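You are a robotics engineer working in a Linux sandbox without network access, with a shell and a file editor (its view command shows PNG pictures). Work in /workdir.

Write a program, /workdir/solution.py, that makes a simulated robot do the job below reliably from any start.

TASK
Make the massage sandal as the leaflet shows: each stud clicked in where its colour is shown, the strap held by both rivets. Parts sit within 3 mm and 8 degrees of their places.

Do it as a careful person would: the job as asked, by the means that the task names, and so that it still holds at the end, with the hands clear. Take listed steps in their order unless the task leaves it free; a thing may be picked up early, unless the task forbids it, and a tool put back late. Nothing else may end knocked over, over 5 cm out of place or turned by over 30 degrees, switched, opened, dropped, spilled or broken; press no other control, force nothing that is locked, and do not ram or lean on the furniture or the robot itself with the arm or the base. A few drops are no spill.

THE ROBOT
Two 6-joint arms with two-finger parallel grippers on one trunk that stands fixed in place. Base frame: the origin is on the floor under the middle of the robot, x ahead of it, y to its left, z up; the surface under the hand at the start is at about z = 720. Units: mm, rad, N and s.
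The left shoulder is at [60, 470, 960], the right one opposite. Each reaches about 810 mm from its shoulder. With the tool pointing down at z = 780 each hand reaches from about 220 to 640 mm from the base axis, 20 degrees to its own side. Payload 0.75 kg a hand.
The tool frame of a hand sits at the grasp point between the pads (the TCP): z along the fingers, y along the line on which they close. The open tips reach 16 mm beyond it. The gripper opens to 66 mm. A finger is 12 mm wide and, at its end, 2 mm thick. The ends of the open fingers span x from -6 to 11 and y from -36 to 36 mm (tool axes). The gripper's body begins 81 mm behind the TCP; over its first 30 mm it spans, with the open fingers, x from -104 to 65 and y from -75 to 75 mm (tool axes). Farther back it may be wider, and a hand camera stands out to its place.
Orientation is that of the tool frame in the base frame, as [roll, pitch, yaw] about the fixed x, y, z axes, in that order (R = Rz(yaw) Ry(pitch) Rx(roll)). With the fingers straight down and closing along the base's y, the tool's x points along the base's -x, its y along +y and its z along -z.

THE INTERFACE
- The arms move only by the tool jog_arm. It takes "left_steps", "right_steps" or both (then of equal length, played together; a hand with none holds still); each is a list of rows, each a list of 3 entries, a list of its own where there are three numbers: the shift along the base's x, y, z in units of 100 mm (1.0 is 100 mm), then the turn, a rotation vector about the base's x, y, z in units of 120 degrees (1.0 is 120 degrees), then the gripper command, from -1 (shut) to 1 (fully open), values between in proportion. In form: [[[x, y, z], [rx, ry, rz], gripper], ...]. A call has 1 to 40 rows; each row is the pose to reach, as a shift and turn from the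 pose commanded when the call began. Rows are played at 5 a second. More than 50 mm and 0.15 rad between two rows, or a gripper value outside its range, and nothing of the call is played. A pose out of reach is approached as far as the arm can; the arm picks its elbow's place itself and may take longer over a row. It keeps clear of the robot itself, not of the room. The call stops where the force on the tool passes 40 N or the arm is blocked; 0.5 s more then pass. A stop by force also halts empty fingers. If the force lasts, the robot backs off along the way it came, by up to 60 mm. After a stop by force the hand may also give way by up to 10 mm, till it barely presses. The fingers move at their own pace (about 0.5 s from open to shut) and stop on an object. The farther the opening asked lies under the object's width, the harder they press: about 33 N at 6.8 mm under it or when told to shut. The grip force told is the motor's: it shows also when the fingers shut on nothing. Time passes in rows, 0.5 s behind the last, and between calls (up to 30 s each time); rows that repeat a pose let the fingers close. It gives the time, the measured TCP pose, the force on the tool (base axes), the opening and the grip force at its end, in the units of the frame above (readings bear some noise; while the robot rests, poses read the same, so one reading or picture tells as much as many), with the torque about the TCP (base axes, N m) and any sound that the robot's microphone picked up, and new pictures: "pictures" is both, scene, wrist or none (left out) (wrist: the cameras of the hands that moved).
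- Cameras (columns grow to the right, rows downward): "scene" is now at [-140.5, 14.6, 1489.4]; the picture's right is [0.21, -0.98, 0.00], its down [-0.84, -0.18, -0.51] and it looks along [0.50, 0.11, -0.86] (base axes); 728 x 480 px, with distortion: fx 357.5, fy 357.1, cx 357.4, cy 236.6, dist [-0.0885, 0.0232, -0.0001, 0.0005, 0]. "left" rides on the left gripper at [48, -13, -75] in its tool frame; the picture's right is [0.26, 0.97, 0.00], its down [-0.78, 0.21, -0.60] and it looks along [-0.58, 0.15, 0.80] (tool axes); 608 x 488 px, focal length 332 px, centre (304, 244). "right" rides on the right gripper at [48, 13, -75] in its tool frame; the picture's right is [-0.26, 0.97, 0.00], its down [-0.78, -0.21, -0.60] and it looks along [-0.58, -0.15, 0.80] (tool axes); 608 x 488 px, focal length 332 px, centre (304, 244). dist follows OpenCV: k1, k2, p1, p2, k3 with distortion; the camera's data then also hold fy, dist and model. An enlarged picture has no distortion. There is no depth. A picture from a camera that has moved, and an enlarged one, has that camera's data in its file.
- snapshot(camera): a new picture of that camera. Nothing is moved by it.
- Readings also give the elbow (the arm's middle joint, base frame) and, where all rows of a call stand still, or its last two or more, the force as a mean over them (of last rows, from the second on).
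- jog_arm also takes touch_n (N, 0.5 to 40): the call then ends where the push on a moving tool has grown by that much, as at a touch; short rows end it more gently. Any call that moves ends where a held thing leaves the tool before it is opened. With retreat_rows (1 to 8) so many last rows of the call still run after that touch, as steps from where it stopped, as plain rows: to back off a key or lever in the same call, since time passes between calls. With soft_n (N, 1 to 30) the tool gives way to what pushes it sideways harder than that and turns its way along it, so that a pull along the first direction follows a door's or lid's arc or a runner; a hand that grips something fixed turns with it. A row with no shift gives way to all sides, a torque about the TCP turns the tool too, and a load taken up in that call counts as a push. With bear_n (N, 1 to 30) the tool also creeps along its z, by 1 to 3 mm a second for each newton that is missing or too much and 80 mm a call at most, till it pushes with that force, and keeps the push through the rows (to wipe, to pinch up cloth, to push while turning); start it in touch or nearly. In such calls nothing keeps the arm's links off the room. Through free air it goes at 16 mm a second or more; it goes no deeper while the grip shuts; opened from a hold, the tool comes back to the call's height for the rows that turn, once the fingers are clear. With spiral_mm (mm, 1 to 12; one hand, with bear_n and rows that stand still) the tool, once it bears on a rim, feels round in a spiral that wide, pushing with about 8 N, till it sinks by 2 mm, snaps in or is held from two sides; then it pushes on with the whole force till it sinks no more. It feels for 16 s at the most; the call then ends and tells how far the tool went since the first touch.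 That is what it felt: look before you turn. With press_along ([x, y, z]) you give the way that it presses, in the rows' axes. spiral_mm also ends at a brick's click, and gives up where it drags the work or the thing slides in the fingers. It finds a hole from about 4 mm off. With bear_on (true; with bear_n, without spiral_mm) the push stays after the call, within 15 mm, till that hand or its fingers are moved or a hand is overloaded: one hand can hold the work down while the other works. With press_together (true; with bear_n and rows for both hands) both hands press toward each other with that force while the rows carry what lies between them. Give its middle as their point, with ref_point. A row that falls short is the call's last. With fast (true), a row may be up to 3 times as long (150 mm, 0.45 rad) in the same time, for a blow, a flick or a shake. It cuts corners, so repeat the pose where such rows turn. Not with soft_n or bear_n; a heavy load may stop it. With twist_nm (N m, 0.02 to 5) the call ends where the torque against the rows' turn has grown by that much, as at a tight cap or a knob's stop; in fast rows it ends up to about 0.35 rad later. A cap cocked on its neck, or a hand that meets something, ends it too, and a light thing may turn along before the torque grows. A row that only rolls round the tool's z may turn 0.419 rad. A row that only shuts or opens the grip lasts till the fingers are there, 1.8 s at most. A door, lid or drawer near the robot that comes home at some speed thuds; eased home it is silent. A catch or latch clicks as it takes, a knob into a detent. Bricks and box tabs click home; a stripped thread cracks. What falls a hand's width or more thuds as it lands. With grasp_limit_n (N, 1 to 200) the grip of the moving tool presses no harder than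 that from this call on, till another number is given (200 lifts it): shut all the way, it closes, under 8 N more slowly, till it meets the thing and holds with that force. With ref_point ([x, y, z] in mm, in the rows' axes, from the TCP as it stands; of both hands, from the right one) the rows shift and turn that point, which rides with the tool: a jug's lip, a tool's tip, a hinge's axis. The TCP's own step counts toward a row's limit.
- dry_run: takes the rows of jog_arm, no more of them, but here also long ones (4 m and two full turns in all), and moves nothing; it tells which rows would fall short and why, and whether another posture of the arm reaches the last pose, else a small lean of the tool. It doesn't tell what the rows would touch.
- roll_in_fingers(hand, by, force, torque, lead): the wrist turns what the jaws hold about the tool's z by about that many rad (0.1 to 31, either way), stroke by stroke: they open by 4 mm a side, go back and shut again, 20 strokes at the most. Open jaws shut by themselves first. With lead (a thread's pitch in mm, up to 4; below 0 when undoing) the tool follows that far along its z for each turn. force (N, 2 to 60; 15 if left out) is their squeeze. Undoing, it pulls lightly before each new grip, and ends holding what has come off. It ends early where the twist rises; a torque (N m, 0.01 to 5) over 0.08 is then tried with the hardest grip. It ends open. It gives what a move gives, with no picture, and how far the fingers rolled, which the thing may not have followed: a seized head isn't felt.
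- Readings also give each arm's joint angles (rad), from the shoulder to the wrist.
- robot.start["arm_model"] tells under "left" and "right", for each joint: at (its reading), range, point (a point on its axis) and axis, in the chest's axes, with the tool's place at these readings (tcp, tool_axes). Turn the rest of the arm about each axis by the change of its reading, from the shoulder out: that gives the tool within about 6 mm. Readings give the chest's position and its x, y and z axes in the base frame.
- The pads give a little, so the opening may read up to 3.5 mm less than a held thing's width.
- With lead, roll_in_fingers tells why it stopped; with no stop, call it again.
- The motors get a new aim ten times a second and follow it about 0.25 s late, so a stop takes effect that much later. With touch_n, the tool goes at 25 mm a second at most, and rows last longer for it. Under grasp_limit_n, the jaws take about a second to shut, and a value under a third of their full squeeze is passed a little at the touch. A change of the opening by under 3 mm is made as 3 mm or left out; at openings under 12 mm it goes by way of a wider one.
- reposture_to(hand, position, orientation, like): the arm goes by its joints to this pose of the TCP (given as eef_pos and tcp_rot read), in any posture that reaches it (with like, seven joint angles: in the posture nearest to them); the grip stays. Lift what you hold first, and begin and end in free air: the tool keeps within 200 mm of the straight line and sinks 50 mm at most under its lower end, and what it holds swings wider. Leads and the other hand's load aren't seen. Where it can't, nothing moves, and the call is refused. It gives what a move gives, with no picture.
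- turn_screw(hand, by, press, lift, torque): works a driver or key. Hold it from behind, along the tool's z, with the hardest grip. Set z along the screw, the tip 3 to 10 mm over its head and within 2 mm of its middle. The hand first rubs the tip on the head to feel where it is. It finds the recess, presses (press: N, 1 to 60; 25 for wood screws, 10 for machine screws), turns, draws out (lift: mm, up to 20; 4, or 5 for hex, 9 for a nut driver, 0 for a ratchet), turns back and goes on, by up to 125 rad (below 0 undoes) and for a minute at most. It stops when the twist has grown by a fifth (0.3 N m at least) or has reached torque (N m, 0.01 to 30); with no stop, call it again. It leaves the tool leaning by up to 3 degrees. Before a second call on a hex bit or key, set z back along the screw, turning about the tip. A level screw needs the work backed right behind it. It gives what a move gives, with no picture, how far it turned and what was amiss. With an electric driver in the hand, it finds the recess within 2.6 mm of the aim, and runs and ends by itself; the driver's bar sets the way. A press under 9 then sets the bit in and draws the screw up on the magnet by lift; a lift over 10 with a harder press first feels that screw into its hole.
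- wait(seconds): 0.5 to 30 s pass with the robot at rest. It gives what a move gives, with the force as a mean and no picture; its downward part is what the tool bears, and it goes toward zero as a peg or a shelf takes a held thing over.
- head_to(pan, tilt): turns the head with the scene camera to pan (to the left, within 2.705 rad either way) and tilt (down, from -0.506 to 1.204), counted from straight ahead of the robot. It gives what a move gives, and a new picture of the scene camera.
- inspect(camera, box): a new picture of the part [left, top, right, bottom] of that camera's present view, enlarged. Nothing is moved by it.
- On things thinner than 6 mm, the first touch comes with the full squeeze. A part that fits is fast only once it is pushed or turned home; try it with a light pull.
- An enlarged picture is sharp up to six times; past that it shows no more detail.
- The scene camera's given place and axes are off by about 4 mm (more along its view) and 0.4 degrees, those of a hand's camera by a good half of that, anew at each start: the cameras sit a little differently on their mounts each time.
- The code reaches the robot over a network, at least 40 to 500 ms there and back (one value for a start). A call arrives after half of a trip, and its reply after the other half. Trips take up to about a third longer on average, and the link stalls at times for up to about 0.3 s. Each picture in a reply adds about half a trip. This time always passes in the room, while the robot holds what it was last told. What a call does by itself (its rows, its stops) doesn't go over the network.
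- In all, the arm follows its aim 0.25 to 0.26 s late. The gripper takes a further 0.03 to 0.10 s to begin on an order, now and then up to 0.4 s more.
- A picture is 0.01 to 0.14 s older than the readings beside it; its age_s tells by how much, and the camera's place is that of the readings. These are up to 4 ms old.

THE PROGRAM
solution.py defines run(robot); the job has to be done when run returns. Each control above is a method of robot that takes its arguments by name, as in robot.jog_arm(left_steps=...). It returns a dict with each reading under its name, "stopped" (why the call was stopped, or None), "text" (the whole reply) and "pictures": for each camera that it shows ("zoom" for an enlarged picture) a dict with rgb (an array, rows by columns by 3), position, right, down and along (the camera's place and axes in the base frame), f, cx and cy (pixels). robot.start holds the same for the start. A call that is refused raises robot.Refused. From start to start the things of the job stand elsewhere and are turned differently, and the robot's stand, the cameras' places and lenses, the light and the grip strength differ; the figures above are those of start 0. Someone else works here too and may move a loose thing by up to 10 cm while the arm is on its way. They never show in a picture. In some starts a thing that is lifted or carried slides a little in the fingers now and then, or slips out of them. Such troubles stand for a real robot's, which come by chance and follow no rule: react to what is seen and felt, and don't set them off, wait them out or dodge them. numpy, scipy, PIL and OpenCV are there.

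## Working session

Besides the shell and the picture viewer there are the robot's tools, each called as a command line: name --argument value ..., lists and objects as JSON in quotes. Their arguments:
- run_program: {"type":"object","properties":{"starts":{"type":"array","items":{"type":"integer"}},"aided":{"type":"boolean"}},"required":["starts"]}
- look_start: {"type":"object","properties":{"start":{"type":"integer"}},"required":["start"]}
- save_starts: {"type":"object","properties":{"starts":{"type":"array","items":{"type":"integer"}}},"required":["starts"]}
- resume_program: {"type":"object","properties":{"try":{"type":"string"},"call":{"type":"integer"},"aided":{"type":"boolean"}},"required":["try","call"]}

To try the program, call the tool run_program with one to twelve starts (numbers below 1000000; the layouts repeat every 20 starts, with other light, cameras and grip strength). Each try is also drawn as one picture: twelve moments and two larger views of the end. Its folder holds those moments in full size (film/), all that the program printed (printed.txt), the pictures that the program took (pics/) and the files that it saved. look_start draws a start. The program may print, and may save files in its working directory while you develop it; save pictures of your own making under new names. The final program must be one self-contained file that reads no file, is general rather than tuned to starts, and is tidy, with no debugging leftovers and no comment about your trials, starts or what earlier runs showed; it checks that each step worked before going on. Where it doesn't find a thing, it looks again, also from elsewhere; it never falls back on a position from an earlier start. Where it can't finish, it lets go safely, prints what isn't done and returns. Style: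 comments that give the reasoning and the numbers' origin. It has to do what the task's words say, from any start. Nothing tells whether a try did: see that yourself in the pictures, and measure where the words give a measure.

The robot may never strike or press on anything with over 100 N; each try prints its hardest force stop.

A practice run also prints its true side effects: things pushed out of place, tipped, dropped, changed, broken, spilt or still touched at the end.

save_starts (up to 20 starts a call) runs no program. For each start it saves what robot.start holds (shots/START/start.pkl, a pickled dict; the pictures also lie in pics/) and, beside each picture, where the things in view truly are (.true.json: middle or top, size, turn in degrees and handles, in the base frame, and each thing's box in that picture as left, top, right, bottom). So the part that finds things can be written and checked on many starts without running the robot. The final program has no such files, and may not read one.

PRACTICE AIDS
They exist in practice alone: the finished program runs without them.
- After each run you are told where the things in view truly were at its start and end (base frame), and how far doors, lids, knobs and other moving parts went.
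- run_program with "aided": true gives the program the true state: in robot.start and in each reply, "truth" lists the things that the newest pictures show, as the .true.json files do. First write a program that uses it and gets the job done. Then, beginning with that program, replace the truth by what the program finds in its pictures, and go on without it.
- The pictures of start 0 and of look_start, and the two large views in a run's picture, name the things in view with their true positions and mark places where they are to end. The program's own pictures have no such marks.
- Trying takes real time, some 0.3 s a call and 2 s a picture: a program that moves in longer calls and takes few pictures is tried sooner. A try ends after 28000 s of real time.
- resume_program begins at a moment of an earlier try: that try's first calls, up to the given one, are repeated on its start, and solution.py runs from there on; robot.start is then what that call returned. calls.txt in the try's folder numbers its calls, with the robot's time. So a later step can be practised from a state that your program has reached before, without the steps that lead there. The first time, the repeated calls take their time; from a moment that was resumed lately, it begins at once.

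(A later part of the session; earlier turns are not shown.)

```bash
cd /workdir && cat src/e_plan.py
```

```text
# ---------------------------------------------------------------- planning
HOVER = 45.0


class Ground:
    """What the hand must keep clear of: the chart of heights, grown sideways by margins."""

    MARGINS = (0, 2, 4, 8, 16)

    def __init__(self, heights, doubt):
        self.doubt, self.random = doubt, np.random.default_rng(doubt)
        self.charts = np.array([cv2.dilate(heights, cv2.getStructuringElement(cv2.MORPH_ELLIPSE, (m + 1, m + 1)))
                                for m in self.MARGINS])

    def gap(self, points, margin=4):
        return points[..., 2] - self.charts[(margin, *Chart.index(points))]

    def tightness(self, arm, position, axes, opening):
        """0 if the hand has room to spare, 2 if it is tight, 6 if it may graze, else infinite.

        The tips may all but touch. Farther up, allowance is made for a hand that truly is
        2 or 3 mm lower and turned by 2 or 3 degrees."""
        points, far = hand_points(arm.side, round(opening))
        points, margin = position + points @ axes.T, (far > 20).astype(int) + (far > 60)
        for more, needed, tightness in ((0, 0.04 * far - 1, np.inf), (1, np.minimum(0.2 * far - 1.5, 2 + 0.035 * far), 6),
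                                        (2, np.minimum(0.3 * far - 2, 3 + 0.055 * far), 2)):
            if np.any(self.gap(points, margin + more) < needed):
                return tightness
        return 0

    def cost(self, arm, position, axes, opening, tightest=2, force=5):
        """How awkward it is to come down to this pose, and to bear down there with this force."""
        slack = arm.slack(position, axes)
        if slack > 0:
            slack = min(slack, arm.slack(position + approach(axes) * HOVER, axes))
        if slack > 0 and position[0] < 400:
            # To bear down, the soft shoulder's aim has to lead by about 0.004 rad a newton.
            slack *= not arm.meets_plinth(arm.joints_for(position, axes) + np.eye(6)[1] * 0.004 * force, 12)
        tightness = self.tightness(arm, position, axes, opening) if slack > 0 else np.inf
        if tightness > tightest:
            return np.inf
        # After failures chance has a say, so that the same way is not tried again and again.
        return 5 * max(0, 1 - slack / 0.35) ** 2 + tightness + min(self.doubt, 3) * self.random.random()

    def hover(self, arm, position, axes, opening):
        """A place over this pose where the hand is safe before its camera has told where it truly is."""
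        position = position + approach(axes) * HOVER
        return position + UP * max(0, 14 - self.gap(position + arm.bulk(opening) @ axes.T).min())


def approach(axes):
    """The way to a place from which the hand comes down, for each mm of height.

    From straight above, the camera of a leaning hand would have the goal at its picture's edge."""
    way = UP - axes[:, 2]
    return way / way[2]


def hold_angle(axes, axis):
    """The angle from the fingers to the stem, above 0 toward the camera's side."""
    return np.arctan2(axes[:, 0] @ axis, axes[:, 2] @ axis)


def hold_point(angle):
    """Where in the tool frame the head's underside should be at this hold angle."""
    axis = np.array([np.sin(angle), 0, np.cos(angle)])
    if abs(angle) > 1.0:        # only to lay it down anew: the head's middle 3.5 mm within the pads
        return TIP - UP * 3.5 + axis * Shape.wall / 2
    # The pads cover the head's side, but end 2.8 mm short of its underside, so that
    # they are clear of the sole when the stud is home.
    share = np.clip(angle / 0.87, -1, 1)
    return TIP + [TIP_HALF * share, 0, 0] + axis * (2.8 + TIP_HALF * (1 - abs(share)) * abs(axis[0]))


def held_to_set_in(arm):
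    """Whether the hand holds its part by the head, with the stem free and about ahead."""
    return arm.load[1][2, 2] > 0.45 and abs(arm.load[1][1, 2]) < 0.12 and arm.width > 2 * PIN + 2


# How to grip a part: the tool's axes, the part's origin in the tool frame, the width
# between the pads when they hold it, and their opening before that.
Grasp = collections.namedtuple('Grasp', 'cost arm axes point width opening', defaults=(None,) * 5)


def cheapest(options, nothing=Grasp(np.inf)):
    """The option whose first entry, its cost, is least."""
    return min(options, key=lambda option: option[0], default=nothing)


def strap_hold(side, tilt):
    """The strap's pose in the tool frame, with the jaws on the two edges of the arch's top."""
    axes = ry(np.arctan(SLOPE)) @ lean(side * np.pi / 2, tilt)
    return (3, 0, 6) - axes.T @ arch(np.mean(BAND), np.array([np.pi / 2]), 2)[0], axes.T


def tool_for(pose, load):
    """The tool's pose at which a thing that is held like load has this pose."""
    axes = pose[1] @ load[1].T
    return pose[0] - axes @ load[0], axes


# Nearly upright, the hand's camera sees most of both seams and the studs before and behind the strap.
STRAP_HOLDS = [(4 * abs(tilt - 0.12), strap_hold(side, tilt)) for side in (1, -1) for tilt in (-0.3, -0.1, 0.1, 0.3, 0.5)]
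AZIMUTHS = np.radians(np.arange(0, 360, 15))
# The hand's body touches the table beyond about -42 and 54 degrees. A stud that lies
# flat is thus picked at one end of this range and set in at the other.
TILTS = np.radians([-40, -30, -20, -10, 0, 10, 20, 30, 40, 50])
HOLD_RANGE = np.radians([-44, 56])


class Planner:
    """Chooses arms, grasps, holes and places by trying all and adding up their awkwardness."""

    def __init__(self, world, arms, without, doubt):
        self.world, self.arms = world, arms
        self.ground = Ground(world.heights(without), doubt)
        self.known = {}

    def feasible(self, part, grasps, tightest=2):
        """Those of these grasps that an arm can reach, each with its whole cost."""
        for grasp, arm in itertools.product(grasps, self.arms):
            if norm((part.centre - arm.shoulder)[:2]) < 760:
                cost = self.ground.cost(arm, part.centre - grasp.axes @ grasp.point, grasp.axes, grasp.opening,
                                        tightest=tightest)
                if cost < np.inf:
                    yield grasp._replace(cost=grasp.cost + cost, arm=arm)

    def grasps(self, part, tilts=TILTS):
        """All ways to grip a part across its head with level jaws."""
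        azimuths = AZIMUTHS if abs(part.axis[2]) > 0.95 else azimuth_of(part.axis) + np.array([0, np.pi])
        width, found = 2 * part.shape.radius, []
        for azimuth, tilt in itertools.product(azimuths, tilts):
            axes = lean(azimuth, tilt)
            point = hold_point(hold_angle(axes, part.axis))
            # On a small head that lies flat, the tips' lower corner would touch the board first.
            lowest = part.centre[2] + axes[2] @ (TIP - point) - TIP_HALF * abs(axes[2, 0])
            found.append(Grasp(0.3 * abs(tilt), None, axes, point - axes[2] * max(0, part.level + 1.3 - lowest), width, width + 13))
        return self.feasible(part, found)

    def cramped_grasps(self, part):
        """Ways to grip a part that lies close to something: by head or stem with the jaws
        rolled about it, askew, or from end to end. They open less, and serve only to lay it elsewhere."""
        shape, axis = part.shape, part.axis
        azimuths = AZIMUTHS if abs(axis[2]) > 0.95 else azimuth_of(axis) + np.array([0, np.pi])
        holds = [(1 + 4 * abs(roll), turn(axis * roll) @ heading(azimuth + np.pi / 2), along, width)
                 for azimuth in azimuths for roll in (0, 0.2, -0.2, 0.4, -0.4)[:1 if abs(axis[2]) > 0.95 else 5]
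                 for along, width in ((-shape.wall / 2, 2 * shape.radius), (0.75 * shape.stem, 2 * PIN))]
        if abs(axis[2]) < 0.5:
            holds += [(2, side * axis, (shape.stem - shape.height) / 2, shape.stem + shape.height) for side in (1, -1)]
            holds += [(1 + 2 * abs(skew), heading(azimuth + np.pi / 2 + skew), -shape.wall / 2,
                       2 * shape.radius * np.cos(skew) + shape.wall * abs(np.sin(skew)))
                      for azimuth in azimuths for skew in (0.3, -0.3, 0.6, -0.6)]
        found = []
        for (cost, jaws, along, width), tilt, (depth, play) in itertools.product(holds, TILTS, ((3, 10), (2, 6))):
            axes = lean(azimuth_of(jaws) - np.pi / 2, tilt)
            axes = turn_onto(axes[:, 1], jaws) @ axes
            # The fingers widen by 20 degrees; on the stem they must lean away from the head by as much.
            if along < 0.5 * shape.stem or abs(hold_angle(axes, axis)) > 1.88:
                found.append(Grasp(cost + 0.3 * abs(tilt) + (10 - play) / 2, None, axes,
                                   TIP - UP * depth - axes.T @ axis * along, width, width + play))
        return self.feasible(part, found, 6)

    def setting(self, arm, kind, angle):
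        """The best way to set in a stud that is held at this angle: cost, hole and azimuth."""
        key = arm.name, kind, round(angle, 2)
            world, best = self.world, (np.inf, None, None)
            for k in world.open_holes(kind) if HOLD_RANGE[0] < angle < HOLD_RANGE[1] else ():
                seat = world.on_sole(world.seat(k))
                own, other = (norm((seat - arm.shoulder * (1, s, 1))[:2]) for s in (1, -1))
                # Far holes come first, while no stud stands before them; each arm keeps to
                # its end; and past 15 degrees the camera sees the stem under the head.
                extra = (0.01 * (world.sole[0][0] + 120 - seat[0]) + 0.003 * (own - other + 400)
                         + 2 * max(0, 0.3 - angle) + 3 * max(0, angle - 0.7))
                if within(world.on_board(rectangle(*np.outer(BOARD_HALF, (-1, 1)))), seat) < 0:
                    extra += 6      # pressing here would tip the sole over the board's edge
                for azimuth in AZIMUTHS:
                    axes = lean(azimuth, angle)
                    cost = self.ground.cost(arm, seat - axes @ hold_point(angle), axes,
                                            2 * SHAPES[kind].radius + 7, force=35)
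                    best = cheapest([best, (cost + extra, k, azimuth)])
            self.known[key] = best

    def direct(self, part, tilts=TILTS):
        """The best grasp after which the part can be set in at once."""
        return cheapest(g._replace(cost=g.cost + self.setting(g.arm, part.kind, hold_angle(g.axes, part.axis))[0])
                        for g in self.grasps(part, tilts))

    def places(self, kind):
        """Free places on the board and ways to lie there that allow a direct grasp, best first."""
            found = []
            for local in box(np.arange(-100, 101, 25), np.arange(-275, 276, 25), (BOARD,)):
                spot = self.world.on_board(local)
                if self.ground.gap(spot + CIRCLE * 10).min() < -1:
                    continue
                for azimuth in AZIMUTHS[::2]:
                    part = Part(kind, spot, -UP, BOARD).rest(heading(azimuth), BOARD)
                    cost = self.direct(part, TILTS[[0, -1]]).cost
                    if cost < np.inf:
                        # It may roll, so it should lie well inside the board's edges.
                        found.append((cost + max(0, 70 - (BOARD_HALF - np.abs(local[:2])).min()) / 30, part))
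            self.known[kind] = sorted(found, key=lambda f: f[0])
        return self.known[kind]

    def laying(self, arm, kind, point, axis, opening, start):
        """The best way to lay down a part that is held so: cost and the tool's pose."""
        leans = []
        for tilt in TILTS:
            along = lean(0, tilt) @ axis
            # Let go from 30 degrees it still falls onto its side, more surely if its stem is the lower end.
            if -0.55 < along[2] < 0.5:
                leans.append((max(-4 * along[2], 8 * along[2]) + 0.3 * abs(tilt), tilt, along))
        best = (np.inf, None, None)
        for extra, tilt, along in sorted(leans, key=lambda option: option[0])[:2]:
            height = BOARD + SHAPES[kind].rest_height(along)
            for later, part in self.places(kind):
                if later + extra > best[0]:
                    break
                axes = lean(azimuth_of(part.axis) - azimuth_of(along), tilt)
                position = np.r_[part.centre[:2], height] - axes @ point
                cost = later + extra + 0.004 * norm(part.centre - start)
                best = cheapest([best, (cost + self.ground.cost(arm, position + UP * 2, axes, opening), position, axes)])
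        return best

    def relay(self, part):
        """The best grasp after which the part can be laid down better."""
        best = Grasp(np.inf)
        for grasps in (self.grasps, self.cramped_grasps):
            tried = set()
            for g in sorted(grasps(part), key=lambda g: g.cost):
                axis = g.axes.T @ part.axis
                key = g.arm, g.width, *np.round(axis, 1)
                if key not in tried and g.cost < best.cost:
                    tried.add(key)
                    cost = self.laying(g.arm, part.kind, g.point, axis, g.opening, part.centre)[0]
                    best = cheapest([best, g._replace(cost=g.cost + cost)])
            if best.cost < 9 and not self.ground.doubt:
                break
        return best

    def strap_cost(self, arm, pose, load):
        return self.ground.cost(arm, *tool_for(pose, load), FULL_OPENING, force=20)

    def strap_aside(self, arm, load):
        """The best place to set the strap down out of the way, and take it from later: cost and pose."""
        world, best = self.world, (np.inf, None)
        if 'aside' not in self.known:
            # The table beside the board's ends is bare. It ends 35 mm before the board does.
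            spots = world.on_board(box((-90, -40, 10, 60), (-500, -450, -400, 400, 450, 500), (TABLE,)))
            if world.studs_in():     # on the board it can pass from arm to arm
                spots = np.r_[spots, world.on_board(box(range(-85, 90, 34), range(-135, 140, 30), (BOARD,)))]
            things = np.array([part.middle for part in world.parts] + [world.sole[0]])
            self.known['aside'] = [
                (6 * np.exp(-norm(things - spot) / 90).sum(), (spot - rz(yaw) @ (24, 0, -PEG), rz(yaw)))
                for spot in spots if self.ground.gap(spot + CIRCLE * 45).min() > -1 for yaw in AZIMUTHS[::2]]
        for crowding, pose in self.known['aside']:
            cost = crowding + 0.003 * norm(pose[0] - world.sole[0])
            if cost < best[0]:
                cost += self.strap_cost(arm, pose, load)
            if cost < best[0] and world.studs_in():
                cost += self.strap_grasp(pose, False)[0]
            best = cheapest([best, (cost, pose)])
        return best

    def strap_grasp(self, pose, aside):
        """The best hold on the strap, to set it aside or on the sole: cost, arm and load."""
        best = (np.inf, None, None)
        for arm, (extra, load) in itertools.product(self.arms, STRAP_HOLDS):
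            cost = extra + self.strap_cost(arm, pose, load)
            if cost < best[0]:
                cost += self.strap_aside(arm, load)[0] if aside else self.strap_cost(arm, self.world.sole, load)
            best = cheapest([best, (cost, arm, load)])
        return best

    def pressing(self, top):
        """The best way to press on a dome with shut fingers: cost, arm, point of the tool and its axes."""
        found = []
        for arm, azimuth, tilt in itertools.product(self.arms, AZIMUTHS, TILTS[2:]):
            axes, point = lean(azimuth, tilt), TIP + (TIP_HALF * np.clip(tilt / 0.3, -1, 1), 0, 0)
            found.append((self.ground.cost(arm, top - axes @ point, axes, 0, force=45) + 4 * abs(tilt), arm, point, axes))
        return cheapest(found)

    def viewpoint(self, point, distance, arms):
        """An arm and a pose whose camera looks nearly straight down on a point ahead of the fingers."""
        found = []
        for arm, azimuth, tilt in itertools.product(arms, AZIMUTHS[::2], np.radians([-30, -15, 0, 15, 30])):
            axes = lean(azimuth, tilt)
            position = point - axes[:, 2] * distance
            sight = point - position - axes @ arm.lens.origin
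            cost = (self.ground.cost(arm, position, axes, 40) + 3 * angle_between(sight, -UP)
                    + 0.2 * np.abs(arm.joints_for(position, axes) - arm.joints())[3:].max()
                    + 0.004 * norm(point - arm.shoulder))
            found.append((cost, arm, position, axes))
        return cheapest(found)

    def lookout(self, arm, position, axes):
        """A place near this one from which the hand's camera sees enough marks of the sole."""
        marks, found = self.world.on_sole(self.world.marks()[0][:, :3]), []
        covers = [Hull(arm.lens, points) for points in [finger_hull(side, arm.width) for side in (1, -1)]
                  + [piece.at(*arm.load) for piece in pieces_of(arm.kind)]]
        for shift in np.r_[np.zeros((1, 3)), CIRCLE[::4] * 30, CIRCLE[::3] * 60]:
            place = self.ground.hover(arm, position + shift, axes, arm.width)
            pixels = arm.lens.project((marks - place) @ axes)
            seen = arm.lens.inside(pixels, 35) & np.all([cover.outside(pixels) > 30 for cover in covers], 0)
            if not shift.any() or arm.slack(place, axes) > 0 and not arm.meets_plinth(arm.joints_for(place, axes), 15):
                found.append((norm(shift) / 70 - min(seen.sum(), 4), place))
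        return cheapest(found)[1]

    def route(self, arm, goal):
        """Joint angles up to the goal. Where the hand would come near things, the shoulder lifts it."""
        start, points = arm.joints(), arm.bulk(max(arm.opening, arm.read('grip_width')))
        path = np.linspace(start, goal, int(np.abs((goal - start) * (20, 16, 12, 8, 8, 5)).max()) + 2)
        lifts = np.zeros(len(path))
        for k, q in enumerate(path):
            while lifts[k] < 0.8:
                position, axes = arm.forward(q - np.eye(6)[1] * lifts[k])
                if self.ground.gap(position - arm.offset + points @ axes.T).min() > (13 if k in (0, len(path) - 1) else 25):
                    break
                lifts[k] += 0.02
        numbers = np.arange(len(path))
        path[:, 1] -= (lifts - 0.025 * np.maximum(np.abs(numbers - numbers[:, None]) - 1, 0)).max(1)
        return [*path, goal]


# The sole slides, and a stud spins in its hole. Pulled by a stud, the sole follows like a
# trailer; how readily it turns depends on the radius of gyration of its support (mm).
GYRATION = (60.0, 95.0)


def trail(yaw, lever, step, gyration):
    """The sole's yaw after a short step of the stud at lever. Places are complex numbers here."""
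    return yaw + (np.conj(lever * np.exp(1j * yaw)) * step).imag / (gyration ** 2 + abs(lever) ** 2)


def sole_cost(world, arms, places, yaws):
    """How badly the sole would lie at each of these poses."""
    holes = places[:, None] + np.exp(1j * yaws)[:, None] * (HOLES[:, 0] + 1j * HOLES[:, 1])
    near, far = np.sort([np.abs(holes - complex(*arm.shoulder[:2])) for arm in arms], 0)
    local = (holes - complex(*world.board[0][:2])) * np.exp(-1j * azimuth_of(world.board[1][:, 0]))
    # A part needs about 38 mm to the sole, here taken as 190 mm between two half circles, to be gripped.
    parts = (np.array([complex(*part.middle[:2]) for part in world.parts]) - places[:, None]) * np.exp(-1j * yaws)[:, None]
    crowding = (np.maximum(48 + 38 - np.abs(parts - np.clip(parts.real, -100, 90)), 0) ** 2).sum(1) / 15 ** 2
    # Pointing down, a hand reaches 585 mm from its shoulder; tilted, it reaches about 700.
    return (crowding + (np.maximum(near - 530, 0) ** 2).mean(1) / 30 ** 2
            + np.maximum(near.max(1) - 585, 0) ** 2 / 25 ** 2 + (np.maximum(far - 620, 0) ** 2).mean(1) / 70 ** 2
            + (np.maximum(np.abs(local.real) - BOARD_HALF[0] + 15, 0) ** 2).max(1) / 12 ** 2)


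def plan_tow(world, arms, k, grasp, heights, guess=None):
    """Three pulls on the stud in hole k that bring the sole to a better pose: gain and pulls.

    Random pulls are played through with the trailer's law; the best breed the next round."""
    random = np.random.default_rng(k)
    blocked = cv2.distanceTransform((heights > BOARD + 3).astype(np.uint8), cv2.DIST_L2, 3)
    free = cv2.distanceTransform((heights <= BOARD + 3).astype(np.uint8), cv2.DIST_L2, 3)
    trouble = np.maximum(14 - (free - blocked) * Chart.cell, 0) ** 2 / 100
    lever = complex(*HOLES[k, :2])
    edge = np.r_[SOLE_EDGE, (SOLE_EDGE + np.roll(SOLE_EDGE, 1, 0)) / 2] @ [1, 1j, 0] - lever
    wrist = -grasp.axes @ (grasp.point + UP * HAND) - grasp.arm.shoulder
    hull = (HAND_HULL - grasp.point) @ grasp.axes.T
    nearest = PLINTH_FRONT + 20 - hull[hull[:, 2] + SOLE < PLINTH_TOP + 20, 0].min()

    def outcome(pulls, gyration):
        pin = np.full(len(pulls), complex(*world.on_sole(HOLES[k])[:2]))
        yaw, worst = np.full(len(pulls), azimuth_of(world.sole[1][:, 0])), 0
        for step in np.repeat(pulls.T / 4, 4, 0):
            yaw, pin = trail(yaw, lever, step, gyration), pin + step
            rim = pin[:, None] + edge * np.exp(1j * yaw)[:, None]
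            reach = np.hypot(np.abs(pin + complex(*wrist[:2])), SOLE + wrist[2])
            worst = np.maximum(worst, trouble[Chart.index(np.dstack([rim.real, rim.imag]))].max(1)
                               + np.maximum(np.maximum(reach - 590, nearest - pin.real), 0) ** 2 / 20)
        return sole_cost(world, arms, pin - lever * np.exp(1j * yaw), yaw) + 2 * worst + 0.003 * np.abs(pulls).sum(1)

    best = np.zeros((1, 3), complex) if guess is None else np.array([guess, np.zeros(3)])
    for scatter, count in ((70, 900), (30, 400), (14, 300), (6, 200)):
        noise = random.normal(0, scatter, (count, 3, 2)) @ [1, 1j]
        pulls = np.r_[best, best[random.integers(len(best), size=count)] + noise * (random.random((count, 3)) < 0.7)]
        costs = np.mean([outcome(pulls, gyration) for gyration in GYRATION], 0)
        best = pulls[np.argsort(costs)[:12]]
    return outcome(np.zeros((1, 3), complex), GYRATION[0])[0] - costs.min(), best[0]
```

```bash
cd /workdir && cat src/g_main.py src/z_dev.py; cat mk.sh sm.sh rs.sh exp/early.py exp/full.py
```

```text
# ---------------------------------------------------------------- the job
# Thirteen parts, each laid down anew once or twice on the way, take about 40 steps.
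MOST_STEPS, MOST_FAILURES = 90, 9
PANS = (0.0, 0.2, -0.2)


class Job(Hands):
    """Does the leaflet's steps in their order, and looks at the kit anew before each move."""

    def __init__(self, robot):
        super().__init__(robot)
        self.tows = 0

    def work(self):
        for _ in range(MOST_STEPS):
            checkpoint(self)  #DEV
            if self.is_done() and self.attempt(self.look) and self.is_done():
                break
            if self.attempt(self.step):
                self.failures = 0
                continue
            self.failures += 1
            for arm in self.arms:
                self.attempt(self.retreat, arm)
            if self.failures > MOST_FAILURES:
                break
        for arm in self.arms:
            if arm.kind and not self.attempt(self.put_down, arm):
                self.attempt(self.set_down_here, arm)
            self.attempt(self.park, arm)
        self.report()

    @staticmethod
    def attempt(action, *arguments):
        """Whether an action worked. A picture that shows nothing can also leave a fit without data."""
        try:
            action(*arguments)
        except (Failed, ValueError, IndexError, cv2.error) as failure:
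            print('Did not work:', failure)
            log('FAILED', failure if isinstance(failure, Failed) else traceback.format_exc())  #DEV
            return False
        return True

    def is_done(self):
        return self.world.clicked == {*STUDS, *RIVETS}

    def report(self):
        world = self.world
        left = ['the %s part at %s of the sole is not %s' % (KINDS[k], HOLES[k, :2], 'in' if k not in world.filled else 'sure to be home')
                for k in (*STUDS, *RIVETS) if k not in world.clicked or k in self.silent]
        left += ['the strap is not on the sole'] * (not world.strap_seated)
        print('Not done: ' + '; '.join(left) if left else 'Done: ten studs and both rivets have clicked in.')
        log('END', left)  #DEV

    def look(self):
        for arm in self.arms:
            self.park(arm)
            for _ in range(3):
                if arm.calibrated or arm.calibrate():
                    break
                # Its fingers may show better against another ground.
                arm.line(arm.pose()[0] + (40, -60 * arm.side, 0))
            arm.calibrated = True
            self.park(arm)
        # When things keep going wrong, the head looks from another side.
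        self.world.aim_head(PANS[self.failures // 2 % 3])
        self.world.survey()

    def step(self):
        """Does the next thing to do."""
        world = self.world
        self.look()
        loaded = [arm for arm in self.arms if arm.kind]
        if loaded:
            self.use(loaded[0])
        elif world.filled - world.clicked:
            self.press_home(min(world.filled - world.clicked))
        elif world.clicked and self.tows < 5 and self.improve_sole():
            return
        elif not world.studs_in():
            self.fetch(('red', 'yellow', 'blue'))
        elif not world.strap_seated:
            self.fetch_strap()
        else:
            self.fetch(('brass',))

    def strap_in_the_way(self):
        world = self.world
        return not world.strap_seated and abs((world.strap[0] - world.board[0]) @ world.board[1][:, 1]) < BOARD_HALF[1]

    def fetch_strap(self):
        """Picks the strap: for the sole once the studs are in, and else to set it aside."""
        planner, strap, cost = self.planner('strap'), self.world.strap, np.inf
        if self.world.studs_in():
            cost, arm, load = planner.strap_grasp(strap, False)
        if cost == np.inf:
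            cost, arm, load = planner.strap_grasp(strap, True)
        if cost == np.inf:
            raise Failed('the strap is out of reach')
        log('PICK STRAP', arm.name, cost, load[1][2])  #DEV
        self.pick_strap(arm, load)
        self.use(arm)

    def best_tow(self, *without):
        """The gain of the best way to tow the sole, and its hole, grasp and pulls."""
        world, plans = self.world, []
        heights = world.heights(('sole', *without))
        for k in world.clicked & set(STUDS):
            grasps = list(self.planner(k, *without).grasps(world.seated_part(k), TILTS[3:8]))
            for arm in self.arms:
                grasp = cheapest(g for g in grasps if g.arm is arm)
                if grasp.cost < np.inf:
                    gain, pulls = plan_tow(world, self.arms, k, grasp, heights)
                    plans.append((gain - 0.3 * grasp.cost, k, grasp, pulls))
        log('tow?', without, [(round(float(p[0]), 1), p[2].arm.name, p[1]) for p in plans])  #DEV
        return max(plans, key=lambda p: p[0], default=(0,))

    def improve_sole(self):
        """Tows the sole to where both arms reach it well, if that gains enough."""
        world = self.world
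        place, yaw = complex(*world.sole[0][:2]), azimuth_of(world.sole[1][:, 0])
        log('sole cost', sole_cost(world, self.arms, np.array([place]), np.array([yaw])))  #DEV
        if world.strap_seated or sole_cost(world, self.arms, np.array([place]), np.array([yaw])) < 2:
            return False
        gain, *plan = self.best_tow()
        if self.strap_in_the_way() and not world.studs_in() and self.best_tow('strap')[0] > gain + 1.5:
            self.fetch_strap()
        elif gain > 1.5:
            self.tows += 1
            self.tow(*plan)
        else:
            return False
        return True

    def fetch(self, kinds):
        """Picks the part that is best taken next, and uses it."""
        world = self.world
        unknown = [part for part in world.parts if part.axis is None and part.failures < 2 + self.failures]
        for part in sorted(unknown, key=lambda part: part.middle[1]):
            try:
                self.examine(part)
            except Failed as failure:
                log('FAILED', failure)  #DEV
                part.failures += 1
        if world.filled - world.clicked:
            return
        options = []
        for part in world.parts:
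            if part.kind in kinds and part.axis is not None and world.open_holes(part.kind):
                planner = self.planner(part)
                grasp = planner.direct(part)
                if grasp.cost > 8 and (world.clicked or self.failures):
                    relay = planner.relay(part)
                    grasp = cheapest([grasp, relay._replace(cost=relay.cost + 3)])
                # A hand that leans far needs room, so such parts go in while the sole is empty.
                options.append((grasp.cost - 5 * (bool(world.clicked) and part.axis[2] > -0.9), part, grasp))
        log('options', [(o[1].kind[:2], round(float(o[0]), 1)) for o in options])  #DEV
        cost, part, grasp = cheapest(options, (np.inf, None, None))
        if cost == np.inf and self.strap_in_the_way():
            return self.fetch_strap()
        if cost == np.inf:
            raise Failed('no part that is still needed can be taken')
        log('PICK', grasp.arm.name, part.kind, part.centre, part.axis, 'tool', grasp.axes[:, 2], 'angle', np.degrees(hold_angle(grasp.axes, part.axis)), 'width', grasp.width, grasp.opening)  #DEV
        self.pick(part, grasp)
        self.use(grasp.arm)

    def use(self, arm):
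        """Sets what the hand holds in its place, or else puts it down so that it can be taken better."""
        world = self.world
        if arm.kind == 'strap':
            if world.studs_in() and self.failures < 3 and self.planner('strap').strap_cost(arm, world.sole, arm.load) < np.inf:
                return self.seat_strap(arm)
        elif held_to_set_in(arm) and self.failures < 3 and (arm.kind != 'brass' or world.strap_seated):
            cost, k, azimuth = self.planner().setting(arm, arm.kind, hold_angle(np.eye(3), arm.load[1][:, 2]))
            log('USE', arm.kind, np.degrees(hold_angle(np.eye(3), arm.load[1][:, 2])), cost, k, azimuth)  #DEV
            if cost < np.inf:
                return self.set_in(arm, k, azimuth)
        self.put_down(arm)

    def put_down(self, arm):
        if arm.kind == 'strap':
            cost, pose = self.planner('strap').strap_aside(arm, arm.load)
        else:
            cost, *pose = self.planner().laying(arm, arm.kind, arm.load[0], arm.load[1][:, 2], arm.width + 10, arm.pose()[0])
        if cost == np.inf:
            raise Failed('there is no place for the %s' % arm.kind)
        log('LAY', arm.kind, cost, pose[0], pose[1] @ arm.load[1][:, 2], pose[1][:, 2])  #DEV
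        self.put_strap(arm, pose) if arm.kind == 'strap' else self.lay(arm, *pose)


def run(robot):
    Job(robot).work()


# ---- development only
import pickle, time, json, traceback
LOG = open('log.txt', 'w')
JLOG = open('joints.txt', 'w')
def fmt(x):
    if isinstance(x, np.ndarray): return np.round(x.astype(float), 1 if np.abs(x).max(initial=0) > 3 else 2).tolist()
    if isinstance(x, (float, np.floating)): return round(float(x), 2)
    return x
def log(*a): print(*[fmt(x) for x in a], file=LOG, flush=True)
COUNT = [0]
def dump(tag, view, hulls=(), dots=()):
    COUNT[0] += 1
    im = np.ascontiguousarray(view.rgb[..., ::-1].astype(np.uint8))
    for p in hulls:
        if view.depth(p).min() > 5: cv2.polylines(im, [np.int32(Hull(view, p).corners * 16)], True, (255, 255, 255), 1, cv2.LINE_AA, 4)
    for d in dots: cv2.circle(im, tuple(np.int32(np.array(d[:2]) * 16).tolist()), int(16 * (d[2] if len(d) > 2 else 1.5)), (255, 0, 255), 1, cv2.LINE_AA, 4)
    for es, gs in getattr(view, 'traced', {}).values():
        for e, g in zip(es, gs): cv2.circle(im, tuple(np.int32(e * 16).tolist()), 16, (0, 255, 0) if g else (0, 0, 255), -1, cv2.LINE_AA, 4)
    cv2.putText(im, '%d %s' % (COUNT[0], tag), (4, 16), 0, .55, (0, 255, 255), 1, cv2.LINE_AA)
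    cv2.imwrite('d%03d_%s.jpg' % (COUNT[0], tag.split()[0]), im); log('    d%d' % COUNT[0], tag)
def state(arm, tag):
    r = arm.link.last; P, R = arm.pose()
    txt = [l for l in r.get('text', '').split('\n') if l and not l.startswith(('left', 'right', 'chest', 'head', 't:', 'the right tool went', 'the left tool went', 'stops so far'))]
    log('  [%s]' % tag, r['t'], P, 'F', arm.read('force'), 'w', arm.read('grip_width'), (r.get('stopped') or '')[:90], ' | '.join(txt)[:120])
def truth(link, name, near):
    T = [t for t in link.last.get('truth', []) if name in t['name']]
    if T:
        t = min(T, key=lambda t: norm(np.array(t['centre']) - near)); return t['centre'], t['yaw'], t['tilt']
def freeze(x):
    if isinstance(x, (Link, Arm)) and freeze.depth > 0: return ('REF', getattr(x, 'name', 'link'))
    if isinstance(x, View): return ('OBJ', 'View', {k: v for k, v in x.__dict__.items() if k in ('f', 'centre', 'size', 'origin', 'axes')})
    if type(x).__module__ == Part.__module__ and hasattr(x, '__dict__'):
        freeze.depth += 1; d = {k: freeze(v) for k, v in x.__dict__.items()}; freeze.depth -= 1
        return ('OBJ', type(x).__name__, d)
    return [freeze(v) for v in x] if isinstance(x, list) else x
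freeze.depth = 0
def thaw(x, refs):
    if isinstance(x, tuple) and len(x) and isinstance(x[0], str) and x[0] == 'REF': return refs[x[1]]
    if isinstance(x, tuple) and len(x) and isinstance(x[0], str) and x[0] == 'OBJ':
        o = object.__new__(globals()[x[1]]); o.__dict__.update({k: thaw(v, refs) for k, v in x[2].items()}); return o
    return [thaw(v, refs) for v in x] if isinstance(x, list) else x
CALLS = [0]
def checkpoint(job):
    last = {k: v for k, v in job.link.last.items() if k not in ('pictures', 'truth')}
    pickle.dump((CALLS[0], last, job.link.clicks, freeze(job), [freeze(a) for a in job.arms]), open('ck%d.pkl' % CALLS[0], 'wb'))
    log('--- step at call', CALLS[0], 't', job.link.last['t'], 'cpu', time.process_time())
RESUME = None
def restored(robot):
    import base64
    CALLS[0], last, clicks, j, arms = pickle.loads(base64.b64decode(RESUME))
    robot.start = {**last, **robot.start}
    job = Job(robot); job.link.clicks = clicks
    refs = {'link': job.link, **{a.name: a for a in job.arms}}
    for a, f in zip(job.arms, arms): a.__dict__.update(thaw(f, refs).__dict__)
    old = thaw(j, refs).__dict__; job.world.__dict__.update(old.pop('world').__dict__); job.__dict__.update(old)
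    parts, job.world.parts = job.world.parts, []
    for p in parts:
        q = Part(p.kind, p.middle, p.ray, p.level); q.__dict__.update(p.__dict__); job.world.parts.append(q)
    return job

def run(robot):
    job = restored(robot) if RESUME else Job(robot)
    try: job.work()
    except Exception: log('CRASH', traceback.format_exc())
#!/bin/bash
# usage: mk.sh extra.py ...   (dev build)
cd /workdir; cat $(ls src/[a-m]_*.py) src/z_dev.py "$@" > solution.py; python3 -m py_compile solution.py
#!/bin/bash
# summary of runs
for d in $(ls -d runs/$1*); do echo "=== $d"; grep -E "^---|FAILED|^PICK|^USE|^LAY|^SET|^PRESSED|^END|CRASH|STOPPED|SHORT|Error|^clicked|thud|felt " $d/log.txt | grep -v "  d[0-9]" | sed -E 's/--- step at call ([0-9]+) t ([0-9]+).*/@\1/' | cut -c1-${2:-150} | tr '\n' '~' | sed 's/~@/\n@/g; s/~/ | /g'; echo; done
#!/bin/bash
# usage: rs.sh run call steps [extra.py]  -> dev build that resumes from that checkpoint
cd /workdir; d=$(ls -d runs/*$1* | tail -1)
echo "RESUME = '$(base64 -w0 $d/ck$2.pkl)'
MOST_STEPS = $3" > exp/_r.py; ./mk.sh exp/_r.py $4; echo $d
MOST_STEPS = 16
MOST_FAILURES = 4
World.studs_in = lambda self: len(self.clicked) >= 1
Job.is_done = lambda self: set(RIVETS) <= self.world.clicked
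MOST_STEPS = 60
```

```bash
cd /workdir && cat src/d_world.py; sed -n 128,146p src/f_skills.py
```

```text
# ---------------------------------------------------------------- what is where
class Chart:
    """A grid over the table, seen from above; rows run along x."""

    corner, cell, shape = np.array([120.0, -900.0]), 2.0, (380, 900)
    points = np.stack(np.meshgrid(corner[0] + cell * np.arange(shape[0]),
                                  corner[1] + cell * np.arange(shape[1]), indexing='ij'), -1)

    @classmethod
    def index(cls, points):
        cells = np.clip(np.rint((points[..., :2] - cls.corner) / cls.cell), 0, np.array(cls.shape) - 1).astype(int)
        return cells[..., 0], cells[..., 1]

    @classmethod
    def fill(cls, image, polygon, value):
        corners = (polygon[:, 1::-1] - cls.corner[::-1]) / cls.cell
        return cv2.fillPoly(image, [np.int32(corners * 16)], float(value), shift=4)

    @classmethod
    def of(cls, view, image, z):
        """An image of the view's size, laid out on the grid as if all in it were at height z."""
        pixels = view.project(np.dstack([cls.points, np.full(cls.shape, z)]))
        return view.sample(pixels, image) * view.inside(pixels)

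    @classmethod
    def best_fit(cls, image, polygons, yaws, allowed):
        """Where a pattern of (polygon, weight) agrees best with the image: score, place and yaw."""
        best = (-np.inf,)
        reach = int(max(norm(polygon[:, :2]).max() for polygon, _ in polygons) / cls.cell) + 1
        padded = np.pad(image, reach).astype(np.float32)
        for yaw in yaws:
            pattern = np.zeros((2 * reach + 1,) * 2, np.float32)
            for polygon, weight in polygons:
                cv2.fillPoly(pattern, [np.int32(((polygon @ rz(yaw).T)[:, 1::-1] / cls.cell + reach) * 16)],
                             float(weight), shift=4)
            score = np.where(allowed, cv2.matchTemplate(padded, pattern, cv2.TM_CCORR), -np.inf)
            cell = np.unravel_index(score.argmax(), cls.shape)
            best = max(best, (score[cell] / pattern.clip(0).sum(), cls.points[cell], yaw), key=lambda b: b[0])
        return best


def plan_of(points):
    """The convex outline of points as seen from above."""
    return points[cv2.convexHull(points[:, :2].astype(np.float32), returnPoints=False)[:, 0]]


def rectangle(xs, ys):
    return plan_of(box(xs, ys, (0,)))


def within(polygon, point):
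    """How far a point lies inside a polygon, seen from above (outside: below 0)."""
    return cv2.pointPolygonTest(polygon[:, :2].astype(np.float32), (float(point[0]), float(point[1])), True)


class Part:
    """A stud or rivet. The scene camera tells on which ray it is, a hand camera how it rests."""

    def __init__(self, kind, middle, ray, level):
        self.kind, self.middle, self.ray, self.level = kind, middle, ray, level
        self.centre = self.axis = None
        self.failures = 0

    @property
    def shape(self):
        return SHAPES[self.kind]

    def rest(self, axis, level, sunk=0.0):
        """Moves the head's middle along the ray to the height that this way of resting gives."""
        inward = axis * self.shape.height * 0.45
        z = level + self.shape.rest_height(axis) - sunk - inward[2]
        self.middle = self.middle + self.ray * (z - self.middle[2]) / self.ray[2]
        self.centre, self.axis, self.level = self.middle + inward, axis, level
        return self

    def solids(self):
        if self.axis is None:       # it may stand or lie, with its stem any way
            return [self.middle + CIRCLE * (self.shape.radius + 6) + UP * 12]
        return self.shape.at(self.centre, self.axis)


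# Three enlarged pictures show the board and the table round it: their middles and the y that each is for.
TILES = [(np.array([30, y, BOARD]), low, high) for y, low, high in ((-300, -640, -150), (0, -150, 150), (300, 150, 640))]


class World:
    """The kit as the scene camera sees it."""

    def __init__(self, link):
        self.link = link
        self.board = self.sole = self.strap = None      # poses: place and axes
        self.parts = []                                 # the loose ones
        self.filled, self.clicked = set(), set()        # numbers of holes
        self.strap_seated = False
        self.pan = self.wide = None                     # of the head, and its whole view

    # -------------------------------------------------------- the model
    def on_board(self, points):
        return self.board[0] + points @ self.board[1].T

    def on_sole(self, points):
        return self.sole[0] + points @ self.sole[1].T

    @staticmethod
    def seat(k):
        """Where the head's underside rests at hole k, in the sole frame."""
        return HOLES[k] + UP * (FOOT if k in RIVETS else 0)

    def seated_part(self, k):
        return Part(KINDS[k], self.on_sole(self.seat(k) + UP * 5), -UP, SOLE).rest(
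            -UP, self.on_sole(self.seat(k))[2], SHAPES[KINDS[k]].stem)

    def studs_in(self):
        return set(STUDS) <= self.clicked

    def open_holes(self, kind=None):
        return [k for k in (*STUDS, *RIVETS) if k not in self.filled and kind in (None, KINDS[k])]

    def marks(self):
        """What a picture of the sole shows: rows for match_spots and pieces for trace."""
        rows, pieces = [], []
        for k, kind in enumerate(KINDS):
            if k in self.filled:
                shape = SHAPES[kind]
                rows.append((*self.seat(k) + UP * shape.height * 0.46, shape.radius * 1.03,
                             COLOURS.index(kind.replace('brass', 'yellow'))))
                lift = 0 if k in self.clicked else 1
                pieces.append(Piece(shape.at(self.seat(k) + UP * lift, -UP)[0], kind))
            elif k in STUDS or not self.strap_seated:
                rows.append((*HOLES[k], HOLE_RADII[k], 0))
                pieces.append(Piece(HOLES[k] + CIRCLE * HOLE_RADII[k], 'dark', solid=False))
        return np.array(rows), pieces + STRAP * self.strap_seated

    def level_under(self, point, on_wood):
        if on_wood:
            return SOLE if within(self.on_sole(SOLE_EDGE), point) > -12 else RACK
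        return BOARD if np.all(np.abs((point - self.board[0]) @ self.board[1])[:2] < BOARD_HALF + 2) else TABLE

    def heights(self, without=()):
        """A chart of the tops of all things but those named or given."""
        chart = np.full(Chart.shape, TABLE, np.float32)
        for xs, ys, height in CLUTTER:
            Chart.fill(chart, self.on_board(rectangle(xs, ys)), TABLE + height)
        chart[Chart.points[..., 0] < PLINTH_FRONT] = PLINTH_TOP
        for part in self.parts:     # where a part lies, there is no clutter
            Chart.fill(chart, part.middle + CIRCLE * 30, TABLE)
        Chart.fill(chart, self.on_board(rectangle(*np.outer(BOARD_HALF, (-1, 1)))), BOARD)
        solids = [self.on_board(rack) for rack in RACKS]
        solids += [points for part in self.parts if part not in without for points in part.solids()]
        if 'sole' not in without:
            Chart.fill(chart, self.on_sole(SOLE_EDGE), SOLE)
            solids += [self.seated_part(k).solids()[0] for k in self.filled if k not in without]
        if self.strap is not None and 'strap' not in without:
            solids += [piece.at(*self.strap) for piece in STRAP]
        for points in sorted(solids, key=lambda points: points[:, 2].max()):
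            top = Chart.fill(np.zeros_like(chart), plan_of(points), points[:, 2].max())
            np.maximum(chart, top, out=chart)
        return chart

    # -------------------------------------------------------- looking
    def aim_head(self, pan):
        """At this tilt the board, 0.95 m off, is in the middle of the picture."""
        if pan != self.pan:
            self.pan, self.wide = pan, View(self.link.call('head_to', pan=pan, tilt=0.8)['pictures']['scene'])

    def zoom(self, point, width):
        return View(self.link.call('inspect', camera='scene', box=self.wide.zoom_box(point, width))['pictures']['zoom'])

    def survey(self):
        """Finds everything anew. The arms must be out of the way."""
        view = self.zoom(np.array([450.0, 0, BOARD]) if self.board is None else self.board[0] + UP * BOARD, 1300)
        self.find_board(view)
        tiles = [self.zoom(self.on_board(middle), 600) for middle, _, _ in TILES]
        self.fit_board(tiles[::2])
        self.find_sole(view)
        self.strap_seated = bool(self.filled & set(RIVETS)) or self.studs_in() and self.strap_sits()
        if self.strap_seated:
            self.strap = self.sole
        else:
            self.find_strap(view)
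        self.find_parts(tiles)

    def find_board(self, view):
        """By its two wooden racks and its wooden margin, with grey round them."""
        half = np.outer(BOARD_HALF, (-1, 1))
        pattern = [(rectangle(*half) - (15, 0, 0), 0.7), (rectangle(*half * 0.97) - (15, 0, 0), 0)]
        for rack in RACKS:
            middle = rack.mean(0)
            pattern += [(middle + (plan_of(rack) - middle) * 1.45, -0.8), (plan_of(rack) - (7, 0, 0), 0),
                        (plan_of(rack), 1)]
        score, place, yaw = Chart.best_fit(Chart.of(view, view.mask('wood'), RACK), pattern,
                                           np.radians(np.arange(-8, 8.1, 1)), Chart.points[..., 0] < 600)
        if score < 0.3:
            raise Failed('the board is not in sight')
        self.board = np.r_[place, 0], rz(yaw)

    def fit_board(self, views):
        """More exactly by the free holes of the racks."""
        seen = [view.on_level(spot[:2], RACK) for view in views for spot in find_holes(view, 15) if spot[2] < 6]
        seen = np.reshape(seen, (-1, 1, 3))
        spots, holes = np.nonzero(norm(seen - self.on_board(RACK_HOLES)) < 9)

        def residuals(x):
            position, axes = shifted(self.board, self.board[0], x)
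            return (position + RACK_HOLES[holes] @ axes.T - seen[spots, 0])[:, :2].ravel() / 0.5

        self.board = shifted(self.board, self.board[0], solve(residuals, np.zeros(6), np.array([3, 3, 1e-3, 1e-6, 1e-6, 0.01]))[0])
        log('board', len(spots), self.board[0], np.degrees(azimuth_of(self.board[1][:, 0])))  #DEV

    def find_sole(self, view):
        """By its outline, and then exactly by its holes and studs."""
        wood = view.mask('wood').astype(np.uint8)
        for rack in RACKS:
            Hull(view, self.on_board(rack)).paint(wood, value=0)
        pattern = [(SOLE_EDGE * (1.15, 1.4, 0), -0.7), (SOLE_EDGE * (1.04, 1.12, 0), 0), (SOLE_EDGE, 1)]
        chart, near = Chart.of(view, wood, SOLE - 10), norm(Chart.points - self.board[0][:2]) < 260
        score, place, yaw = Chart.best_fit(chart, pattern, np.radians(np.arange(0, 180, 6)), near)
        if score < 0.25:
            raise Failed('the sole is not in sight')
        # The outline does not tell heel from toe for sure; the holes do.
        self.fit_sole(np.zeros(3), np.r_[place, SOLE], (yaw, yaw + np.pi), 12, 5)

    def fit_sole(self, local, point, yaws, leeway, least):
        """By at least so many marks, given how it may be turned and, within leeway, where one of its points is."""
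        poses = [(point - rz(yaw) @ local, rz(yaw)) for yaw in yaws]
        middle = np.mean([position for position, _ in poses], 0)
        view = self.zoom(middle, 400)
        spots = find_spots(view, 2 * int(6 * view.scale(middle)) + 1)
        spots = spots[norm(view.on_level(spots[:, :2], SOLE) - middle) < 160]
        pose, seen = max((match_spots(view, spots, self.marks()[0], pose, point, (leeway, leeway, 1, 0.02, 0.03, 0.1))
                          for pose in poses), key=lambda match: len(match[1]))
        log('sole', len(seen), len(spots), pose[0], np.degrees(turn_vector(pose[1])), truth(self.link, 'sole', middle))  #DEV
        if len(seen) < least:
            dump('nosole', view, dots=spots)  #DEV
            raise Failed('the holes of the sole are not in sight')
        self.sole = view.on_level(view.project(pose[0]), SOLE), rz(azimuth_of(pose[1][:, 0]))

    def strap_sits(self):
        """Whether the strap's outline is just where it is with all pegs in their holes."""
        view = self.zoom(self.on_sole(STRAP_MIDDLE), 220)
        pose, shown, good = trace([view], STRAP, self.sole, self.on_sole(STRAP_MIDDLE), (3, 3, 1, 0.04, 0.04, 0.04),
                                  reaches=(3, 2, 1))
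        # Its distance is told too poorly to count. A peg beside its hole shows at least 4 mm off.
        off = norm(view.project(pose[0] + HOLES[PEGS] @ pose[1].T) - view.project(self.on_sole(HOLES[PEGS])))
        off = off.max() / view.scale(pose[0])
        dump('sits %.2f %.1f' % (good.sum() / shown.sum(), off), view)  #DEV
        return bool(good.sum() > 0.3 * shown.sum() and off < 3)

    def find_strap(self, wide):
        """Tries the darkest places of its size in turn, beginning where it last was."""
        allowed = Chart.fill(np.zeros(Chart.shape, np.float32), self.on_board(rectangle((-165, 200), (-620, 620))), 1)
        for xs, ys, _ in CLUTTER:
            Chart.fill(allowed, self.on_board(rectangle(xs, ys)), 0)
        board = self.on_board(box(range(-120, 121, 20), range(-300, 301, 20), (BOARD,)))
        grey = np.median(wide.sample(wide.project(board)[None]).max(2))
        dark = cv2.GaussianBlur(Chart.of(wide, darkness(wide, grey), BOARD + 25) * allowed, (0, 0), 20 / Chart.cell)
        if self.strap is not None:
            dark[norm(Chart.points - self.strap[0][:2]) < 80] *= 2
        for _ in range(3):
            middle = np.r_[Chart.points[np.unravel_index(dark.argmax(), Chart.shape)], BOARD + 25]
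            dark[norm(Chart.points - middle[:2]) < 70] = 0
            view = self.zoom(middle, 320)
            level = self.level_under(middle, within(self.on_sole(SOLE_EDGE), middle) > 20)
            middle = view.on_level(view.project(middle), level + PEG + STRAP_MIDDLE[2])
            share, (position, axes) = search_strap(view, darkness(view, grey), middle, self.strap)
            dump('strap %.2f' % share, view, [p.at(position, axes) for p in STRAP[-4:]])  #DEV
            if share > 0.3:
                # Its size tells its distance less well than the height of what it stands on does.
                seen = position + axes @ STRAP_MIDDLE
                self.strap = position + view.on_level(view.project(seen), middle[2]) - seen, axes
                log('strap', self.strap[0] + self.strap[1] @ [22.2, 0, 26], np.degrees(turn_vector(self.strap[1])), truth(self.link, 'strap', middle))  #DEV
                return
        raise Failed('the strap is not in sight')

    def find_parts(self, tiles):
        """Finds the loose studs and rivets, and those that stand in the sole."""
        found = []
        for view, (middle, low, high) in zip(tiles, TILES):
            scale = view.scale(self.on_board(middle))
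            for colour in ('red', 'yellow', 'blue'):
                for blob in find_blobs(view, colour, scale):
                    local = (view.on_level(blob.middle, BOARD + 10) - self.board[0]) @ self.board[1]
                    if low <= local[1] < high and -190 < local[0] < 300:
                        found.append((blob, blob.kind(colour), local))
            dump('tile', view, dots=[(*b.middle, 14) for b, _, _ in found if b.view is view])  #DEV
        filled, loose = set(self.clicked), []
        for blob, kind, local in found:
            view, shape = blob.view, SHAPES[kind]
            holes = {k for k in self.filled if TINTS[KINDS[k]] == TINTS[kind] and norm(
                view.on_level(blob.middle, SOLE + self.seat(k)[2] + 6)[:2] - self.on_sole(HOLES[k])[:2]) < 8}
            if holes:
                filled |= holes
                continue
            low = view.on_level(blob.middle, BOARD + 9)
            rack_top = view.on_level(blob.middle, RACK + 6)
            if within(self.on_sole(SOLE_EDGE), low) > -3:
                level = SOLE
            elif (norm(self.on_board(RACK_HOLES)[:, :2] - rack_top[:2]).min() < 9
                  or max(within(plan_of(self.on_board(rack)), low) for rack in RACKS) > 0):
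                level = RACK
            else:
                level = self.level_under(low, False)
            middle = view.on_level(blob.middle, level + 9)
            # Clutter has these colours too, but seldom a stud's outline, and it lies off the board.
            likeness = max(blob.overlap(shape, blob.align(shape, axis, view.depth(middle), 40), axis)
                           for axis in resting_axes()[:26:2])
            doubt = 1 - likeness + np.maximum(np.abs(local[:2]) - BOARD_HALF, 0).max() / 600
            # What is known of a part holds as long as it has not moved.
            same = [part for part in self.parts if TINTS[part.kind] == TINTS[kind]
                    and norm(view.project(part.middle) - blob.middle) < 2 * blob.scale]
            loose.append((doubt, same[0] if same else Part(kind, middle, view.ray(blob.middle), level)))
        loose = [part for doubt, part in sorted(loose, key=lambda p: p[0]) if doubt < 0.62]
        self.filled, self.parts = filled, []
        for kinds in (('red',), ('blue',), ('yellow', 'brass')):
            self.parts += [part for part in loose if part.kind in kinds][:sum(len(self.open_holes(k)) for k in kinds)]
        log('parts', [(p.kind[:2], *p.middle.astype(int).tolist()) for p in self.parts], 'filled', self.filled)  #DEV


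def darkness(view, grey):
    """From 0 to 1: how much darker than the board's grey each place is. The strap is half as bright."""
    return np.clip((0.85 - cv2.GaussianBlur(view.rgb.max(2), (0, 0), 0.8) / grey) / 0.3, 0, 1)


def search_strap(view, dark, middle, known):
    """The upright strap within 45 mm of this place: the share of its outline on edges, and its pose."""
    scale = view.scale(middle)
    shrink = min(1.0, 1.2 / scale)
    reach, size = int(45 * scale * shrink), int(95 * scale * shrink)
    corner = np.rint(view.project(middle) * shrink).astype(int) - reach - size
    dark = cv2.resize(dark, None, fx=shrink, fy=shrink, interpolation=cv2.INTER_AREA)
    dark = cv2.warpAffine(dark, np.c_[np.eye(2), -corner], (2 * (reach + size) + 1,) * 2)
    fits = []
    for yaw in np.radians(np.arange(0, 360, 10)):
        position = middle - rz(yaw) @ STRAP_MIDDLE
        shape = np.zeros(view.size[::-1], np.uint8)
        for piece in STRAP:
            Hull(view, piece.at(position, rz(yaw))).paint(shape)
        shape = cv2.warpAffine(shape.astype(np.float32), np.c_[np.eye(2) * shrink, -corner - reach], (2 * size + 1,) * 2)
        score = cv2.matchTemplate(dark, shape - cv2.GaussianBlur(shape, (0, 0), 5 * scale * shrink) * 0.85, cv2.TM_CCORR)
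        shift = (np.array(np.unravel_index(score.argmax(), score.shape))[::-1] - reach) / shrink
        fits.append((score.max(), position + view.on_level(view.project(middle) + shift, middle[2]) - middle, yaw))
    fits.sort(key=lambda fit: -fit[0])
    # Front and back look much alike, so the best fits of either are refined.
    poses = [(position, rz(yaw)) for _, position, yaw in
             fits[:2] + [fit for fit in fits if abs(wrap(fit[2] - fits[0][2])) > 2][:1]]
    if known is not None and norm(known[0] + known[1] @ STRAP_MIDDLE - middle) < 45:
        poses.append(known)
    found = []
    for pose in poses:
        for reaches in ((5, 3), (3, 2, 1)):
            pose, shown, good = trace([view], STRAP, pose, pose[0] + pose[1] @ STRAP_MIDDLE,
                                      (4, 4, 1, 0.04, 0.04, 0.08), reaches=reaches)
        found.append((good.sum() / max(shown.sum(), 1), pose))
    log('   strap fits', [(round(float(s), 2), round(np.degrees(azimuth_of(p[1][:, 0])))) for s, p in found])  #DEV
    return max(found, key=lambda f: f[0])
        tool = arm.pose()[1]
        near = arm.fingers([-arm.side])
        fits = []
        for swing in (0, 0.25, -0.25, 0.5, -0.5):
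            angle = hold_angle(tool, axes[:, 2]) + swing
            middle = arm.place_of((arm.load[0] - arm.load[1][:, 2] * 5) * (1, 0, 1))
            start = tool @ ry(angle)
            fits.append(trace([view], shape.pieces, (middle + start[:, 2] * 5, start), middle,
                              (1.5, 0.3, 1.5, 0.025, 0.12, 1e-3), near, (2.5, 1.5, 0.8, 0.4, 0.3)))
            pose, shown, good = max(fits, key=lambda f: f[2].sum())
            if good.sum() > 0.6 * shown.sum():
                break
        arm.set_held(pose)
        dump('held', view, near)  #DEV
        log('    held', arm.load[0], np.degrees(hold_angle(tool, pose[1][:, 2])), arm.load[1][1, 2], shown, good, len(fits))  #DEV
        if good.sum() < 0.25 * shown.sum():
            raise Failed('the %s part in the hand does not look as it should' % arm.kind)

    def sight_sole(self, arm, local, first, close=None):
```

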